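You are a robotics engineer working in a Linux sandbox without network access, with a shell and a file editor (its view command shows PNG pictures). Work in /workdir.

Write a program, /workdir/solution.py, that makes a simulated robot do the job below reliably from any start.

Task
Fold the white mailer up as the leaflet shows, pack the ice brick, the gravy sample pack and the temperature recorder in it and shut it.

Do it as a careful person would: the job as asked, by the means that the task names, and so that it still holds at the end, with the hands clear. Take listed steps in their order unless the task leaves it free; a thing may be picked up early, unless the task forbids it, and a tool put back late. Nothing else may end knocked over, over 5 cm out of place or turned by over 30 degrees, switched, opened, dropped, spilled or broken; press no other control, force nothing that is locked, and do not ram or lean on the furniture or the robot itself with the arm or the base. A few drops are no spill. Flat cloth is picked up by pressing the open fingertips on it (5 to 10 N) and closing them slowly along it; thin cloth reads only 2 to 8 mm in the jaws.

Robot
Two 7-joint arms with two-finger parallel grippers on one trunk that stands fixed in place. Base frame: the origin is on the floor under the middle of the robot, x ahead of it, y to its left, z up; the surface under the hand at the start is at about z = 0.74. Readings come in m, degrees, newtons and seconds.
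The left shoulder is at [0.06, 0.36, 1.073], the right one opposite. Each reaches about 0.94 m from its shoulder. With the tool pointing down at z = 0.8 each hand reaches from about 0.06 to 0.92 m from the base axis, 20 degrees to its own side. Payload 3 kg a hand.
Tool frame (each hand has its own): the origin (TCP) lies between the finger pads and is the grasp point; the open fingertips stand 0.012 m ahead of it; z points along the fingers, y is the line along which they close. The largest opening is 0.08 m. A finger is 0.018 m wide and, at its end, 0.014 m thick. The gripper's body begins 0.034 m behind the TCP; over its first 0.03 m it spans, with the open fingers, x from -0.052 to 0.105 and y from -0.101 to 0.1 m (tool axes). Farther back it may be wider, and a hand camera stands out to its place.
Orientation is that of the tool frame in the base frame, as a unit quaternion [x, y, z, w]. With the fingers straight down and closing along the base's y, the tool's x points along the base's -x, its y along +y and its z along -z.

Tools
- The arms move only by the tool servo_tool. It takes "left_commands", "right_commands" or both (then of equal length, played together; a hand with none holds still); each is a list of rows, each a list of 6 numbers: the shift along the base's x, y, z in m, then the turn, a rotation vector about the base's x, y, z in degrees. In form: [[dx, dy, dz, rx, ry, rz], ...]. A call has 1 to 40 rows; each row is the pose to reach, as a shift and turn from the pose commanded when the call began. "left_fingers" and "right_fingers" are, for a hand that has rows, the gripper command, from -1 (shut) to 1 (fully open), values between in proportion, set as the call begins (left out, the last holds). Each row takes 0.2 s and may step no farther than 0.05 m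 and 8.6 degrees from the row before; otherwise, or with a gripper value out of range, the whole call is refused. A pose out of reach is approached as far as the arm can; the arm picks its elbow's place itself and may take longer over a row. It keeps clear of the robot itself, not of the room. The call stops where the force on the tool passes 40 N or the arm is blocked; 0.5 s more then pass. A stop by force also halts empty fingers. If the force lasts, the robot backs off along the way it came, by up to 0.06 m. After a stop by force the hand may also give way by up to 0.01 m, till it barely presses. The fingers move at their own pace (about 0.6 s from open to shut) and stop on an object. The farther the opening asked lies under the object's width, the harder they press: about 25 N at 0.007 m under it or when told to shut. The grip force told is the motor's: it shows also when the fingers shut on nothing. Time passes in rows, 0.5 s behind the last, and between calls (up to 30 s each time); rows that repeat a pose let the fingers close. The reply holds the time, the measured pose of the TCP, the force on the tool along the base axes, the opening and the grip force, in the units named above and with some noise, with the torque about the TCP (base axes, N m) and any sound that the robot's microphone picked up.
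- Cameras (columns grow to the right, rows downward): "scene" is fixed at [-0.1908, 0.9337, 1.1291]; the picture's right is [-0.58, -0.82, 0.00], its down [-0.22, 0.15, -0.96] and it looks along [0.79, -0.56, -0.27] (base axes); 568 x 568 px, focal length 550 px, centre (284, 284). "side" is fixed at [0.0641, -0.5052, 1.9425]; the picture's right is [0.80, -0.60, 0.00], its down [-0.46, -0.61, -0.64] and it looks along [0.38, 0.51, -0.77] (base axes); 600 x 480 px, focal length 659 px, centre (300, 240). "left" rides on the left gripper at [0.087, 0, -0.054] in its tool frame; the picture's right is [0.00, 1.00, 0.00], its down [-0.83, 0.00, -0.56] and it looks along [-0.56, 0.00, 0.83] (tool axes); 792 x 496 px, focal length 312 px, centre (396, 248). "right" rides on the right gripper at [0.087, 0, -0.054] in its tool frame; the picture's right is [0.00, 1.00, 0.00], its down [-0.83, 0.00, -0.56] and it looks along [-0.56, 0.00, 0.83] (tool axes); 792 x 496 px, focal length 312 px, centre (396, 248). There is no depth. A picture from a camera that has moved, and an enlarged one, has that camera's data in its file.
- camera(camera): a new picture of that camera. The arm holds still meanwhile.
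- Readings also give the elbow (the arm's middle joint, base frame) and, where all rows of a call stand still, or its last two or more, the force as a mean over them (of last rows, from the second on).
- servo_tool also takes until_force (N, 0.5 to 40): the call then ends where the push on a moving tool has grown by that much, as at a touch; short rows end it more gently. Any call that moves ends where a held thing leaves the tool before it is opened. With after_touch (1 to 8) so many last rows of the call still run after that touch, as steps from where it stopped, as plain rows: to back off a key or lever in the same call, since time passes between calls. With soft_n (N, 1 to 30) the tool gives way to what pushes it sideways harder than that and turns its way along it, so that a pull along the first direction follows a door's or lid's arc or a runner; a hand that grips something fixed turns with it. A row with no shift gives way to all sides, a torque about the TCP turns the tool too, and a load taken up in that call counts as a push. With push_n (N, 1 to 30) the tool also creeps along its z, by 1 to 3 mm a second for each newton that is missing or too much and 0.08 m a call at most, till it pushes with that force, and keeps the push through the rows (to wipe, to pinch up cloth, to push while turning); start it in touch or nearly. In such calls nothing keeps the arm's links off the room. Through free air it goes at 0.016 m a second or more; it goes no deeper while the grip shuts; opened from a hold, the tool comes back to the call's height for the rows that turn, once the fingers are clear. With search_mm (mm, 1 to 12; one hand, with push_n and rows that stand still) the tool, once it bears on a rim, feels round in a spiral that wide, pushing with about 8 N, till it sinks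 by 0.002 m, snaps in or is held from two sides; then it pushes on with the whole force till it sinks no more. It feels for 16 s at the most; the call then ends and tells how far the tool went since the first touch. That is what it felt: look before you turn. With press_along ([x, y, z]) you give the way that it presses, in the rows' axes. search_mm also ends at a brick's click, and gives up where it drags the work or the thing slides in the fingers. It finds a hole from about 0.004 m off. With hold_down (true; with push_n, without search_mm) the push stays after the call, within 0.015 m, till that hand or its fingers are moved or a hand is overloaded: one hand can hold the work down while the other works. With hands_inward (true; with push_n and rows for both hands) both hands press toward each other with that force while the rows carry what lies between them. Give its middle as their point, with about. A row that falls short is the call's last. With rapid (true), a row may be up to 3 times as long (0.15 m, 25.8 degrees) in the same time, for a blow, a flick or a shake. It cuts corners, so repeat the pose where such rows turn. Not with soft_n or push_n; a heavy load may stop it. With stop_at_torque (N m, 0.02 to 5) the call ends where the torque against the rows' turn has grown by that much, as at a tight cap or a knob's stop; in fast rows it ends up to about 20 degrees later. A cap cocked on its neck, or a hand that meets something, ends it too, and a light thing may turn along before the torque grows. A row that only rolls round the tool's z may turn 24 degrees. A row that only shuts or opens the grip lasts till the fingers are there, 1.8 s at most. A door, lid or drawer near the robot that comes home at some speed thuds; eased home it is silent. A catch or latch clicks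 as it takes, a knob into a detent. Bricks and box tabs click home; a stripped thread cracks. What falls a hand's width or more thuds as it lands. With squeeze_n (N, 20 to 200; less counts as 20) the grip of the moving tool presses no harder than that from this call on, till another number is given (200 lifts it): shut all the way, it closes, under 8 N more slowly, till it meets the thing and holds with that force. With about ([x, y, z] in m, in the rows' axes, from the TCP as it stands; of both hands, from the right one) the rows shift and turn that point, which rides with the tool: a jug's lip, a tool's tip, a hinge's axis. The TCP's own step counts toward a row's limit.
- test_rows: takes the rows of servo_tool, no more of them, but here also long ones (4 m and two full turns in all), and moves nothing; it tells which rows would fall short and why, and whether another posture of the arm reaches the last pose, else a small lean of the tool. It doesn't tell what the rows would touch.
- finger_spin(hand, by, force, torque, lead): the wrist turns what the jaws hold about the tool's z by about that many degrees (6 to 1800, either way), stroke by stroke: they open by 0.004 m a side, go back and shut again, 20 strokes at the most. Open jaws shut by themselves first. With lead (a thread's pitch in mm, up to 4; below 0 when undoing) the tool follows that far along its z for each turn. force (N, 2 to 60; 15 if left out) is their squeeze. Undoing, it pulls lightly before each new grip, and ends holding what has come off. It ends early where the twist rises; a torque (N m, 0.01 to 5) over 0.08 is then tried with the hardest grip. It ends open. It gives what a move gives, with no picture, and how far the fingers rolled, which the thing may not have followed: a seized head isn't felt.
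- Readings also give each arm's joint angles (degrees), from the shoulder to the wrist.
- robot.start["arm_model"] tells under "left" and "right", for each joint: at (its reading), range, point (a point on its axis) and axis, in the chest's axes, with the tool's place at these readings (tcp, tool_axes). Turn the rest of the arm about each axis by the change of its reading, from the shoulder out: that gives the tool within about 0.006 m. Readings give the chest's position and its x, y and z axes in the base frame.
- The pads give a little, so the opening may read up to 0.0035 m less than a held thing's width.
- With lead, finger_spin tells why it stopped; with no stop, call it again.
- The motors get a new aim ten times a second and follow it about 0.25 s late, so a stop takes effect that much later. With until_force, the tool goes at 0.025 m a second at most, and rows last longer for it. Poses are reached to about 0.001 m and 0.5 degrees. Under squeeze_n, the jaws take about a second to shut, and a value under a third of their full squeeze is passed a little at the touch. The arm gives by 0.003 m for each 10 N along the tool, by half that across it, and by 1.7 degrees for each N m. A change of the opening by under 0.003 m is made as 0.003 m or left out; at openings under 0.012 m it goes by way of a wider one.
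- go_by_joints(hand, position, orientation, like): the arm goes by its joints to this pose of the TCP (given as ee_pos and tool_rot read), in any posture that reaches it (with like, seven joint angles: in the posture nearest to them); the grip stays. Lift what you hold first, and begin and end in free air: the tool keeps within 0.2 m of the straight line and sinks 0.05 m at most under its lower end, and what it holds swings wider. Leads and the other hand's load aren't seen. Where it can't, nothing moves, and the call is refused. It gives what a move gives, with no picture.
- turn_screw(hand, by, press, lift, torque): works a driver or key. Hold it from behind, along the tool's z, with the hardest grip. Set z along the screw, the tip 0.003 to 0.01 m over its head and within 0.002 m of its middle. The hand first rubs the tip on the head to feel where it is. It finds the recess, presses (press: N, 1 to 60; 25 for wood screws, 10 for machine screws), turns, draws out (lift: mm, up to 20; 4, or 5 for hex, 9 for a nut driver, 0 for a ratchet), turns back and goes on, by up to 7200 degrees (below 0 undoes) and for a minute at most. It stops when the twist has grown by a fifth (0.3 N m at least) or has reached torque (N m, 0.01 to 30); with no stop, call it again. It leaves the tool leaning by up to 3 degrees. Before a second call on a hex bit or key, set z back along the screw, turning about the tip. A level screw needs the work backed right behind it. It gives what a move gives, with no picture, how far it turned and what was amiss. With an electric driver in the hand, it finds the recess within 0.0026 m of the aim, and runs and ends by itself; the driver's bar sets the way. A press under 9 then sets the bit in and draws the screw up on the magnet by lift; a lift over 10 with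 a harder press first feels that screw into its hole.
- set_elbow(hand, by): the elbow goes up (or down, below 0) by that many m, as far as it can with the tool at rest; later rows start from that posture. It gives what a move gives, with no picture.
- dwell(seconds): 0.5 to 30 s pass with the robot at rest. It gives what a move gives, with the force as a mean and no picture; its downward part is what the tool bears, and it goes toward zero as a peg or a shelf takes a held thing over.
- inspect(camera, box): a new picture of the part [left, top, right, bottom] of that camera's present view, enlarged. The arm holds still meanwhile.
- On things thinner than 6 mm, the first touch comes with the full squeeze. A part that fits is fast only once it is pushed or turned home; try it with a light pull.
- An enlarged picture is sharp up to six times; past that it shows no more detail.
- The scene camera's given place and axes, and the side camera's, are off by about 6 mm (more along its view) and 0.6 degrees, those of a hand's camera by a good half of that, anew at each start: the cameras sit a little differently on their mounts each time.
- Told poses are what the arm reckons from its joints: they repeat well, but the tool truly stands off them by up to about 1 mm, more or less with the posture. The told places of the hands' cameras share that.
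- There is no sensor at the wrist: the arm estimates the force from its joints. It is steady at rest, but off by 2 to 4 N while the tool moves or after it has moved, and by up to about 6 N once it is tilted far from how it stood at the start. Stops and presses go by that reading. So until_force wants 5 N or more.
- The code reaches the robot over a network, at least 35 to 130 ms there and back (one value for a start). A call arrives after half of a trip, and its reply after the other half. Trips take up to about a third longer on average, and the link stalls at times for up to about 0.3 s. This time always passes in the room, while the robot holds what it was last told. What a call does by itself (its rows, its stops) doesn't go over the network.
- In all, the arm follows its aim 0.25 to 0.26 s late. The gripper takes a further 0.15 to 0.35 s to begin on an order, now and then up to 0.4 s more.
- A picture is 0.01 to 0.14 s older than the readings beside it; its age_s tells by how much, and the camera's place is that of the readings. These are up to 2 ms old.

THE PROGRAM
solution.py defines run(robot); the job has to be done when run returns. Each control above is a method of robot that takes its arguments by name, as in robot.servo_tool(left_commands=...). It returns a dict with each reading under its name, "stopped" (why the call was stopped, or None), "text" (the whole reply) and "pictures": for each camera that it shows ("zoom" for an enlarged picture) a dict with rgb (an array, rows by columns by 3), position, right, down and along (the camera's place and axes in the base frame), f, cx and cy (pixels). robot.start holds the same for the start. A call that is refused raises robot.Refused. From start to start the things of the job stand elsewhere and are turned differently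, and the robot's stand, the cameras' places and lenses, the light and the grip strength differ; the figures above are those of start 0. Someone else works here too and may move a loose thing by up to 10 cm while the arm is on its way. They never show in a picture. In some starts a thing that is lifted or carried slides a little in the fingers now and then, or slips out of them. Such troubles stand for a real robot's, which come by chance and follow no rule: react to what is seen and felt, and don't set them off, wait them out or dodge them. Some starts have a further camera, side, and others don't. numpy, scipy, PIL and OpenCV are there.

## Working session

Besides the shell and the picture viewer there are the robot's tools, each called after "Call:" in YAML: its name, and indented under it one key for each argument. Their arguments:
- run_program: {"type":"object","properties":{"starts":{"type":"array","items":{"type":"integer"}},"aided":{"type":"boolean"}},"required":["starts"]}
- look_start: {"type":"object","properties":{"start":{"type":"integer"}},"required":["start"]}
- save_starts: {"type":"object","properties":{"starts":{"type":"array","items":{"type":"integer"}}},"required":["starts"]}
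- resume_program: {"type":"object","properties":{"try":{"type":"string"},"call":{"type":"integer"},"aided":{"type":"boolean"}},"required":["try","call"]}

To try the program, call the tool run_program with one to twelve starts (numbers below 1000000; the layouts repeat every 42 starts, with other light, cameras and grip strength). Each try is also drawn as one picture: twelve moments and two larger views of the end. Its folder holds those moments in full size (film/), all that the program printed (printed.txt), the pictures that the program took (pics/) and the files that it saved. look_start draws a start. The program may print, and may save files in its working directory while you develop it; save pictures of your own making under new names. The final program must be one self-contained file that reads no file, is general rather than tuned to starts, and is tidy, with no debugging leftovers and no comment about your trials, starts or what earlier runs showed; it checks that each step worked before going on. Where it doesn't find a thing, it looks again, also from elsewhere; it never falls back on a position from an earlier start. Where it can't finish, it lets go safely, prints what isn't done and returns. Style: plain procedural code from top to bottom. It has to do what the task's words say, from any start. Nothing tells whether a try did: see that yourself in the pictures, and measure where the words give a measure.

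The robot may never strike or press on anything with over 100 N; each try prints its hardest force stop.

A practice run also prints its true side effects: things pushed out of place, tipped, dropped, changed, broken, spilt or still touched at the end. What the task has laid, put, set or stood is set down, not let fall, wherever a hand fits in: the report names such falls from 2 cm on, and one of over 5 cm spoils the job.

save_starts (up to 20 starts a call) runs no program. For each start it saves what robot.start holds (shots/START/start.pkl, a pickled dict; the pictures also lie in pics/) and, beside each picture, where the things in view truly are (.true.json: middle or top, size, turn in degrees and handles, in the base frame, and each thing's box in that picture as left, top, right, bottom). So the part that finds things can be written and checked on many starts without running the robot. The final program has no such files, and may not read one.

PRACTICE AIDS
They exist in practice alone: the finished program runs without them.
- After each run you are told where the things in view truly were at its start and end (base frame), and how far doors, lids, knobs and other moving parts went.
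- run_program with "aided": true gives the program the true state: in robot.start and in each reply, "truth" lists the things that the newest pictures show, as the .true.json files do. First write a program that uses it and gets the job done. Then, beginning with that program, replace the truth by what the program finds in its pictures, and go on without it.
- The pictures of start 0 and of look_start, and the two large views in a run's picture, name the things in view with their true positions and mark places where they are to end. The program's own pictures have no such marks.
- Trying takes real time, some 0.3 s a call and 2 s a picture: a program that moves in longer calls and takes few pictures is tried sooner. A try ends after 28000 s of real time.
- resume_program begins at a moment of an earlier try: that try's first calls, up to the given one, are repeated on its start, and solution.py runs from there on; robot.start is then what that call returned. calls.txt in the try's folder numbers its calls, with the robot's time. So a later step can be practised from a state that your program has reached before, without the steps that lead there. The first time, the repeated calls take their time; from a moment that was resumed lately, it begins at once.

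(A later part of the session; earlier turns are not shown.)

```bash
cd /workdir; ls; ls dev; wc -l dev/*.py
```

```text
dev
pics
runs
shots
solution.py
start0
summ.py
arm.py
base.py
body.py
dry.py
ev.py
geom0.py
kin.py
last.sh
lib.py
mk.sh
model.py
mont.py
rect0.py
   41 dev/arm.py
   82 dev/base.py
    7 dev/body.py
  117 dev/dry.py
   31 dev/ev.py
   20 dev/geom0.py
   39 dev/kin.py
  248 dev/lib.py
   54 dev/model.py
   12 dev/mont.py
   23 dev/rect0.py
  674 total
```

```bash
cd /workdir; cat dev/lib.py
```

```text
import numpy as np
from scipy.spatial.transform import Rotation as Rot
np.set_printoptions(precision=1,suppress=True,linewidth=200)
DOWN=Rot.from_quat([0,1,0,0]); HANDS=('left','right'); TABLE=740.
SHORT={'left outer wall':'Lo','left wall top':'Lt','left inner wall':'Li','right outer wall':'Ro','right wall top':'Rt','right inner wall':'Ri','front wall':'F','back wall':'B','lid':'lid','tuck flap':'tuck','left front ear':'LFe','left back ear':'LBe','right front ear':'RFe','right back ear':'RBe','left lid wing':'Lw','right lid wing':'Rw'}
class S: frozen=False; robot=None; last=None; pose={}; box=np.zeros(3); A={v:0. for v in SHORT.values()}; T={}; bad=0; dry=False
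def chk(tag,**ang): pass
def V(*a): return np.array(a,float)
def cs(a): return V(np.cos(np.radians(a)),np.sin(np.radians(a)))
def rot2(a): c,s=cs(a); return np.array([[c,-s],[s,c]])
def wrap(a,mid=0): return (a-mid+180)%360-180+mid
def rotation(q): return Rot.from_rotvec([q[4],q[5],0],degrees=True)*Rot.from_euler('z',q[3],degrees=True)*DOWN
def yaw_mid(h,p): return np.degrees(np.arctan2(p[1]-(360 if h=='left' else -360),p[0]-60))+(-45 if h=='left' else 45)
def measured(h):
    p=np.array(S.last[h+'_ee_pos'])*1000; R=Rot.from_quat(S.last[h+'_tool_rot'])*DOWN.inv()
    u=R.apply([0,0,1]); ax=np.cross([0,0,1],u); n=np.linalg.norm(ax)
    t=ax/max(n,1e-9)*np.degrees(np.arctan2(n,u[2]))
    yaw=(Rot.from_rotvec(t,degrees=True).inv()*R).as_rotvec(degrees=True)[2]
    return V(*p,wrap(yaw,S.pose[h][3] if h in S.pose else yaw_mid(h,p)),t[0],t[1])
def P(h,x,y,z,cam,lean=0,to=0,at=(0,0,0)):
    """box-frame pose; cam = direction of the camera side, lean = tilt of the wrist toward direction `to`; at = tool point placed there"""
    xy=S.box[:2]+rot2(S.box[2])@V(x,y)
    q=V(*xy,TABLE+z,wrap(S.box[2]+cam+180,yaw_mid(h,xy)),*(lean*cs(S.box[2]+to+90)))
    q[:3]-=rotation(q).apply(at)
    return q
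def up(h,d): return S.pose[h]+V(0,0,d,0,0,0)
def shift(h,x,y,z=0): return S.pose[h]+V(*(rot2(S.box[2])@V(x,y)),z,0,0,0)
def move(step=40,turn=8,hold=0,lf=None,rf=None,**kw):
    ways={h:np.atleast_2d(kw.pop(h)) for h in HANDS if h in kw}
    cur={h:S.pose[h] for h in ways}; seq={h:[] for h in ways}
    for k in range(max(len(w) for w in ways.values())):
        nxt={h:w[min(k,len(w)-1)] for h,w in ways.items()}
        n=max(1,*(int(np.ceil(max(np.linalg.norm((nxt[h]-cur[h])[:3])/step,np.linalg.norm((nxt[h]-cur[h])[3:])/turn)-1e-6)) for h in ways))
        for h in ways: seq[h]+=[cur[h]+(nxt[h]-cur[h])*i/n for i in range(1,n+1)]
        cur=nxt
    for h in ways: seq[h]+=[seq[h][-1]]*hold
    for a in range(0,len(seq[h]),40):
        args=dict(kw)
        for h in ways:
            R0=rotation(S.pose[h]).inv()
            args[h+'_commands']=[[float(x) for x in (*((q-S.pose[h])[:3]/1000),*(rotation(q)*R0).as_rotvec(degrees=True))] for q in seq[h][a:a+40]]
        if lf is not None: args['left_fingers']=lf
        if rf is not None: args['right_fingers']=rf
        S.last=S.robot.servo_tool(**args)
        for h in ways: S.pose[h]=seq[h][a:a+40][-1]
        for h in ways: print(h,*S.pose[h].round(1),'|',*np.round(S.last[h+'_joint angles'],1),file=S.jf)
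        extra=[l for l in S.last['text'].split('\n') if not l.startswith(('time_s','left_','right_','chest','left joints','right joints','stopped in','stops so far'))]
        if extra: print('  text:',str(extra).replace('out of reach, approached as far as the arm can','OOR')[:170])
        short=[h for h in ways if h+' hand out of reach' in S.last['text']]
        if short: print('  joints',S.last['left_joint angles'],S.last['right_joint angles'])
        if S.last['stopped'] or short:
            if S.last['stopped']: print('  stopped:',S.last['stopped'][:75],'of',len(seq[h]),*(st(k) for k in HANDS))
            for h in (HANDS if S.last['stopped'] and 'limit' in S.last['stopped'] else ways if S.last['stopped'] else short): S.pose[h]=measured(h)
            S.bad+=bool(short)
            if S.bad>2: raise SystemExit
            return False
    return True
def go(h,way,gap=None,**kw):
    return move(**{h:way,h[0]+'f':None if gap is None else gap/40-1},**kw)
def dwell(t): S.last=S.robot.dwell(seconds=t)
def other(h): return HANDS[h=='left']
def st(h):
    m=measured(h); b=rot2(-S.box[2])
    return f"{h[0]} box{V(*(b@(m[:2]-S.box[:2])),m[2]-TABLE)} e{(m-S.pose[h])[:3]} F{np.array(S.last[h+'_contact_force'])} g{S.last[h+'_finger_gap']*1000:.1f}"
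def truth(tag='',cam=None,box=None,hands=()):
    if cam: S.last={**S.last,**(S.robot.camera(camera=cam) if box is None else S.robot.inspect(camera=cam,box=box))}
    o=''
    for t in S.last.get('truth',[]):
        n=t['name'].replace('white mailer ',''); S.T[n]=t
        if n in SHORT:
            S.A[SHORT[n]]=t['now']; o+=f" {SHORT[n]}={t['now']:.0f}" if abs(t['now'])>1.5 else ''
        if n=='white mailer':
            b=V(t['centre'][0]*1000,t['centre'][1]*1000,wrap(t['yaw']+90,S.box[2])); d=rot2(-S.box[2])@(b-S.box)[:2]
            if S.frozen: o=f" d({d[0]:.0f},{d[1]:.0f},{t['centre'][2]*1000-740:.0f}) th{b[2]:.0f} tilt{t['tilt']}"+o
            else: S.box=b; o=f" M({b[0]:.0f},{b[1]:.0f},{t['centre'][2]*1000-740:.0f}) th{b[2]:.0f} tilt{t['tilt']}"+o
    if tag: print(f"[{tag}]",o,*(st(h) for h in hands))
def zoom(cam,x=0,y=0,z=0,r=150,tag='zoom'):
    c=S.robot.start['pictures'][cam] if cam in S.robot.start.get('pictures',{}) else CAMS[cam]
    d=V(*(S.box[:2]+rot2(S.box[2])@V(x,y)),TABLE+z)/1000-c['position']; w=d@c['along']
    u,v,k=c['cx']+c['f']*(d@c['right'])/w,c['cy']+c['f']*(d@c['down'])/w,c['f']*r/1000/w
    H,W=2*c['cy'],2*c['cx']
    truth(tag,cam,[int(max(0,u-k)),int(max(0,v-k*.8)),int(min(W,u+k)),int(min(H,v+k*.8))])
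CAMS={}
def begin(robot):
    import sys
    sys.stdout=open('log.txt','w',buffering=1); S.jf=open('joints.txt','w',buffering=1)
    S.robot=robot; S.last=robot.start; S.pose={}; S.bad=0
    for h in HANDS: S.pose[h]=measured(h)
    for c in('scene','side'):
        if c not in robot.start.get('pictures',{}):
            S.last=robot.camera(camera=c); CAMS[c]=S.last['pictures'][c]
    truth('begin')
def travel(h,q,z=150,**kw):
    a=S.pose[h].copy(); b=q.copy(); a[2]=b[2]=max(a[2],b[2],TABLE+z)
    c=q.copy(); c[2]=min(b[2],q[2]+25)
    return go(h,[a,b,c]+[c+(q-c)*t for t in (.4,.7,.9,1)],**kw)
def hold_floor(h,x,y,cam,lean=0,gap=0,depth=4,to=None):
    to=cam if to is None else to
    at=(9*np.sign(lean)*cs(to-cam)[0],0,12)
    travel(h,P(h,x,y,10,cam,lean,to,at),gap=gap); go(h,P(h,x,y,3-depth,cam,lean,to,at),step=2)
def lift_flap(h,hinge,out,L,to=55,z0=-0.7,over=3):
    def tip(r,a,dz=0): c,s=cs(a); return P(h,*(V(*hinge)+cs(out)*(r*c-over-min(a,30)*.05)),dz+r*s,out,at=(-9,0,12))
    travel(h,tip(L+over+5,0,6),gap=0); go(h,tip(L+over+5,0,z0),step=1.5); print('  down',st(h))
    go(h,tip(L,0,z0),step=1); print('  push',st(h))
    go(h,[tip(L,a) for a in np.linspace(0,8,5)]); truth('  lift8',hands=[h])
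    go(h,[tip(L,a) for a in np.linspace(8,to,14)[1:]])
def corner(h,hinge,out,r,a,lean=0):
    c,s=cs(a); return P(h,*(V(*hinge)+cs(out)*(r*c+1.5*s)),1.5+r*s-1.5*c,out,lean,out,at=(-9,0,12))
def pinch(h,hinge,out,r,a,side=1):
    c,s=cs(a); return P(h,*(V(*hinge)+cs(out)*r*c),1.5+r*s,out+90*side,90-a,out)
def park(*hs):
    w={}
    for h in hs:
        k=1 if h=='left' else -1
        a=S.pose[h].copy(); a[2]=max(a[2],TABLE+150)
        w[h]=[a,V(480,70+k*380,TABLE+240,-90*k,0,0)]
    move(**w)

def force(h): return np.array(S.last[h+'_contact_force'],float)
def stand(h,x,y,z,cam,lean,to,gap):
    """pose whose lowest fingertip point is at height z; a single corner is put at (x,y), a pair of fingers astride it"""
    q=P(h,x,y,z,cam,lean,to); c=np.array([rotation(q).apply([a,b*(gap/2+14),12.6]) for a in(-9,9) for b in(-1,1)])
    q[:3]-=c[c[:,2]<c[:,2].min()+.05].mean(0); return q
def press(h,x,y,cam,lean=0,gap=80,n=20,z=3,to=None,via=150,pre=0,toward=180):
    to=cam if to is None else to
    travel(h,stand(h,x,y,z+8,cam,lean,to,gap),gap=gap,z=via,hold=2); f0=force(h); go(h,stand(h,x,y,z-1.5,cam,lean,to,gap),step=2)
    out=S.pose[h][:2]-V(60,360 if h=='left' else -360); out/=np.linalg.norm(out)
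    want=pre*cs(S.box[2]+toward); d=(want-.25*n*out)/26
    go(h,S.pose[h],hold=7,push_n=n,press_along=[*map(float,d),-1]); f1=force(h)-f0
    err=want+f1[:2]
    go(h,S.pose[h]+V(*(err/3),0,0,0,0),step=.7,hold=4,push_n=n,hold_down=True,press_along=[0,0,-1])
    S.info=f'want{-want} f0{f0} f1{f1} f2{force(h)-f0}'
    S.pose[h]=measured(h) if not S.dry else S.pose[h]
def unpress(h):
    go(h,[up(h,12),up(h,30)],step=5,hold=2)
    if not S.dry: S.pose[h]=measured(h)
TIP=12.6
def skew(h,x,y,z,out,lean,gap,side=1):
    """camera toward `out`; inner lower edge of the lower finger at (x,y,z); only one corner is lowest"""
    return P(h,x,y,z+(gap/2+14)*.02,out,np.hypot(lean,1.2),out+side*np.degrees(np.arctan2(1.2,lean)),at=(-9,0,TIP))
def raise_flap(h,name,hinge,out,L,top,gap=30,wait=0,leanmax=40):
    def E(a,depth=0,lean=1.2,over=0,radial=True):
        c,s=cs(a); d=V(L*c+1.5*s,1.5+L*s-1.5*c)-over*(V(c,s) if radial else V(1,0))
        d-=depth*V(np.sin(np.radians(lean)),1)
        return skew(h,*(V(*hinge)+cs(out)*d[0]),d[1],out,lean,gap)
    travel(h,E(0,-5,over=-7),gap=gap); go(h,E(0,.3,over=-7),step=1.2)
    go(h,E(0,.3,over=5.5),step=1.5); truth(' push',hands=[h])
    go(h,[E(a,.3+a*.02,over=5.5+a*.02) for a in (1.2,2.5,4,6.5,9,12,15,18,21,24,27)],hold=5); truth(' s1',hands=[h])
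    go(h,E(26,.7,over=-20),step=4); truth(' rest')
    a0=6 if S.dry else S.A[name]; d0=L*np.sin(np.radians(a0))-1.5
    go(h,[E(a0,d0-4,over=-9),E(a0,d0,over=-6)],step=3)
    lean=lambda a:1.2+(a-a0)*.4
    go(h,[E(a0,d0,1.2,x,False) for x in np.linspace(-5,4,6)]+[E(a,d0,lean(a),4,False) for a in np.linspace(a0,40,10)]+[E(a,d0+(13-d0)*(a-40)/30,lean(a),4*(70-a)/30,False) for a in np.linspace(40,70,8)[1:]])
    C=lambda a: corner(h,hinge,out,L-13,a,lean=min(leanmax,25+(a-70)*.3))
    go(h,[C(a) for a in np.arange(75,top+1,5)],hold=2); chk('top',**{name:top})
    if wait: dwell(wait)
    truth(' top',hands=[h])
    go(h,[C(a) for a in np.arange(top,max(60,top*.45),-10)]); go(h,S.pose[h]+V(*(25*cs(S.box[2]+out)),10,0,0,0),step=15); truth(' rest')
def grip_pose(h,phi,f,y,r=52,dz=0,cam=-90,push=0):
    e=V(58.9,1.5)+(117.8-push)*cs(180-phi); d=180-phi-f; e=e+r*cs(d)
    return P(h,e[0],y,e[1]+dz,cam,90-d,0)
def carry(h,pose,goal,via=(),step=25):
    way=[pose(0),pose(12)]; a=S.box.copy()
    for b in (*via,goal):
        b=V(*b)
        for t in np.linspace(0,1,int(abs(b[2]-a[2])/10)+2)[1:]: S.box=a+(b-a)*t; way.append(pose(12))
        a=b
    go(h,way,step=step,turn=6); go(h,pose(0),step=4)
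HINGE={'F':('',(-58.9,0),(0,1)),'B':('',(58.9,0),(0,-1)),'lid':('B',(127.9,0),(0,-1)),'tuck':('lid',(242.7,0),(0,-1))}
for s_,k_ in(('L',1),('R',-1)):
    for n_,p_,y_ in(('o','',98.3),('t',s_+'o',167.3),('i',s_+'t',173.8),('Be','B',95),('Fe','F',95),('w','lid',87)): HINGE[s_+n_]=(p_,(0,y_*k_),(k_,0))
def panel(name,A):
    if not name: return np.eye(3),V(0,0,1.5)
    par,p,a=HINGE[name]; R,t=panel(par,A); Q=Rot.from_rotvec(V(*a,0)*A.get(name,0),degrees=True).as_matrix(); p=V(*p,0)
    return R@Q,t+R@(p-Q@p)
def B3(v): return V(*(rot2(S.box[2])@v[:2]),v[2])
def aim(yaw,lean,to): return V(0,0,0,S.box[2]+yaw,*(lean*cs(S.box[2]+to+90)))
def touch(q,name,x,y,A,ys=(-14,14),off=0):
    """pose q moved so that the fingertip (spanning ys) touches the outside of the panel at its flat point x,y"""
    R,t=panel(name,A); n=B3(-R[:,2]); p=V(*S.box[:2],TABLE)+B3(R@V(x,y,0)+t)
    c=rotation(q).apply([[a,b,TIP] for a in(-9,9) for b in ys]); q=q.copy()
    q[:3]=p-c.mean(0)+n*(1.5+off-((c-c.mean(0))@n).min()); return q
def place(q,x,y,z,at):
    q=q.copy(); q[:3]=V(*S.box[:2],TABLE)+B3(V(x,y,z))-rotation(q).apply(at); return q
def rolled(q,a,y):
    """pose q turned by a about the box's line Y=y on the table"""
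    Q=Rot.from_rotvec(B3(V(a,0,0)),degrees=True); o=V(*S.box[:2],TABLE)+B3(V(0,y,0)); return as_pose(o+Q.apply(q[:3]-o),Q*rotation(q),q[3])
def as_pose(p,R,near):
    R=R*DOWN.inv(); u=R.apply([0,0,1]); ax=np.cross([0,0,1],u); n=np.linalg.norm(ax); t=ax/max(n,1e-9)*np.degrees(np.arctan2(n,u[2]))
    return V(*p,wrap((Rot.from_rotvec(t,degrees=True).inv()*R).as_rotvec(degrees=True)[2],near),t[0],t[1])
def fold_ear(h,wall,top=135,wait=6,lean=74):
    k=1 if h=='left' else -1; name='LR'[k<0]+wall+'e'; sx=1 if wall=='B' else -1; q=aim(90*k,lean,90*k)
    def T(a,off=0):
        e=np.interp(a,[0,90,135],[38,36,31]); A={**S.A,name:a}
        a,b=(touch(q,name,sx*x,k*(95+e),A,off=off) for x in(90,110)); z=TABLE+47+TIP*np.cos(np.radians(lean))
        return a+(b-a)*(z-a[2])/(b[2]-a[2])
    out=V(*B3(V(0,k*50,5)),0,0,0)
    go(h,[T(0,14)+out,T(0,14)],gap=0,step=25); chk('pre'+name)
    go(h,[T(b) for b in np.linspace(0,top,13)],step=10,hold=1); chk(name,**{name:top})
    dwell(wait); zoom('side',0,0,40,160,name); 
    go(h,[T(b) for b in np.linspace(top,70,5)]+[T(70)+out*1.8],step=15); S.A[name]=80
AWAY={'left':V(480,400,TABLE+300,-90,0,0),'right':V(480,-400,TABLE+300,90,0,0)}
def Gp(h,p,f,r=54,**k):
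    s=1 if h=='left' else -1; return grip_pose(h,p,f,70*s,r,cam=90*s,**k)
def fold_back_wall():
    L,R=HANDS; G=lambda *a,**k: Gp(L,*a,**k)
    carry(L,lambda z:G(0,88,dz=z*.6+.7),(520,160,-50)); S.frozen=True
    press(R,225,0,-50,lean=22,n=26,gap=80,pre=2)
    PH=[0,15,30,45,60,75,90,100]; FF=[102,97,85,70,55,38,23,15]
    H=lambda p: G(p,np.interp(p,PH,FF),push=np.interp(p,[0,15,45,90],[0,1.5,2,1.5]))
    go(L,[G(0,x,dz=.7) for x in np.linspace(88,102,4)]+[H(x) for x in np.linspace(0,100,21)],step=10,turn=5,hold=2); truth('flip1',hands=[L,R])
    dwell(6)
    go(L,[H(x) for x in np.linspace(95,65,7)],step=15,hold=2)
    unpress(R); go(R,[shift(R,80,-60,40),AWAY[R]])
    carry(L,lambda z:G(62,55,dz=z*.6+.7),(500,140,45))
    PH=[62,70,80,90,100,115,130,140]; FF=[55,75,75,65,55,36,18,9]
    H=lambda p: G(p,np.interp(p,PH,FF),dz=-np.interp(p,[62,80,120,140],[0,2,2,1.5]))
    go(L,[H(x) for x in np.linspace(62,130,16)],step=10,turn=5,hold=2); truth(130,hands=[L])
    for p in (135,140,143): go(L,H(p),step=4,hold=2); truth(p,hands=[L])
    dwell(25); truth('held',hands=[L])
    go(L,[G(x,np.interp(x,[0,100,140],[85,40,9]),dz=.7) for x in np.r_[135:9:-5,6,3,1.5,0]],step=15,hold=2); truth('down',hands=[L])
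def raise_side(h,hold,X=-5):
    k=1 if h=='left' else -1; q=aim(0,38,90*k); o=other(h)
    E=lambda u,z: place(q,X,k*u,z,(0,40*k,TIP))
    C=lambda a: E(*(V(98.3,1.5)+122*cs(a)+1.5*cs(a-90)))
    move(**{h:[E(262,60),E(262,20)],o:[rolled(hold,k*a,-98*k) for a in(3,6)],h[0]+'f':1},step=20); go(h,E(262,15),step=3); truth('tilted'); chk('t')
    go(h,E(221,15),step=8); truth('under',hands=[h])
    move(**{h:[C(a) for a in(14,21,28)],o:[rolled(hold,k*a,-98*k) for a in(4,2,0)]},step=15); truth('28')
    go(h,[C(a) for a in np.linspace(28,60,6)],step=15); truth('60')
    go(h,[C(a) for a in np.linspace(60,90,6)],step=12,hold=2); truth('90',hands=[h]); chk('90',**{'LR'[k<0]+'o':90})
    D=lambda s: place(aim(0,38+s*.2,90*k),X,k*(98.3-50*np.sin(np.radians(s))+2),72+50*np.cos(np.radians(s))+s*.08,(0,40*k,TIP))
    go(h,[D(s) for s in np.linspace(0,60,6)],step=12,hold=2); truth('bent',hands=[h])
    dwell(4)
    go(h,[D(30),D(0),E(130,128),E(175,135),E(240,135)],step=15); truth('rest',h)
def roll_side(h,X=-5,g=46):
    k=1 if h=='left' else -1; n='LR'[k<0]
    O=lambda lean,z,g,u=100.3: place(aim(0,lean,90*k),X,k*u,z,(0,k*g/2,TIP))
    go(h,[O(52,90,g,250),O(52,46,g,225)],gap=g,step=20); chk('pre',**{n+'o':45,n+'t':20,n+'i':20})
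    for u,z in((170,46),(135,50),(115,54),(100.3,56)):
        go(h,O(52,z,g,u),step=10,hold=1); truth(f'u{u}',hands=[h])
    for lean,z in((40,55),(28,52),(15,43),(0,31)):
        if not go(h,O(lean,z,g),step=5,turn=4,hold=1): return
        truth(f'z{z}',hands=[h])
    truth('',h)
    for gg in (37,29,22,15,0):
        if not go(h,O(0,31,max(gg,10)),gap=gg,step=2,hold=3): return
        truth(f'g{gg}',hands=[h])
    dwell(3); go(h,O(0,31,10),gap=30,hold=3); truth('open'); go(h,up(h,70),step=15); truth('off',h)
```

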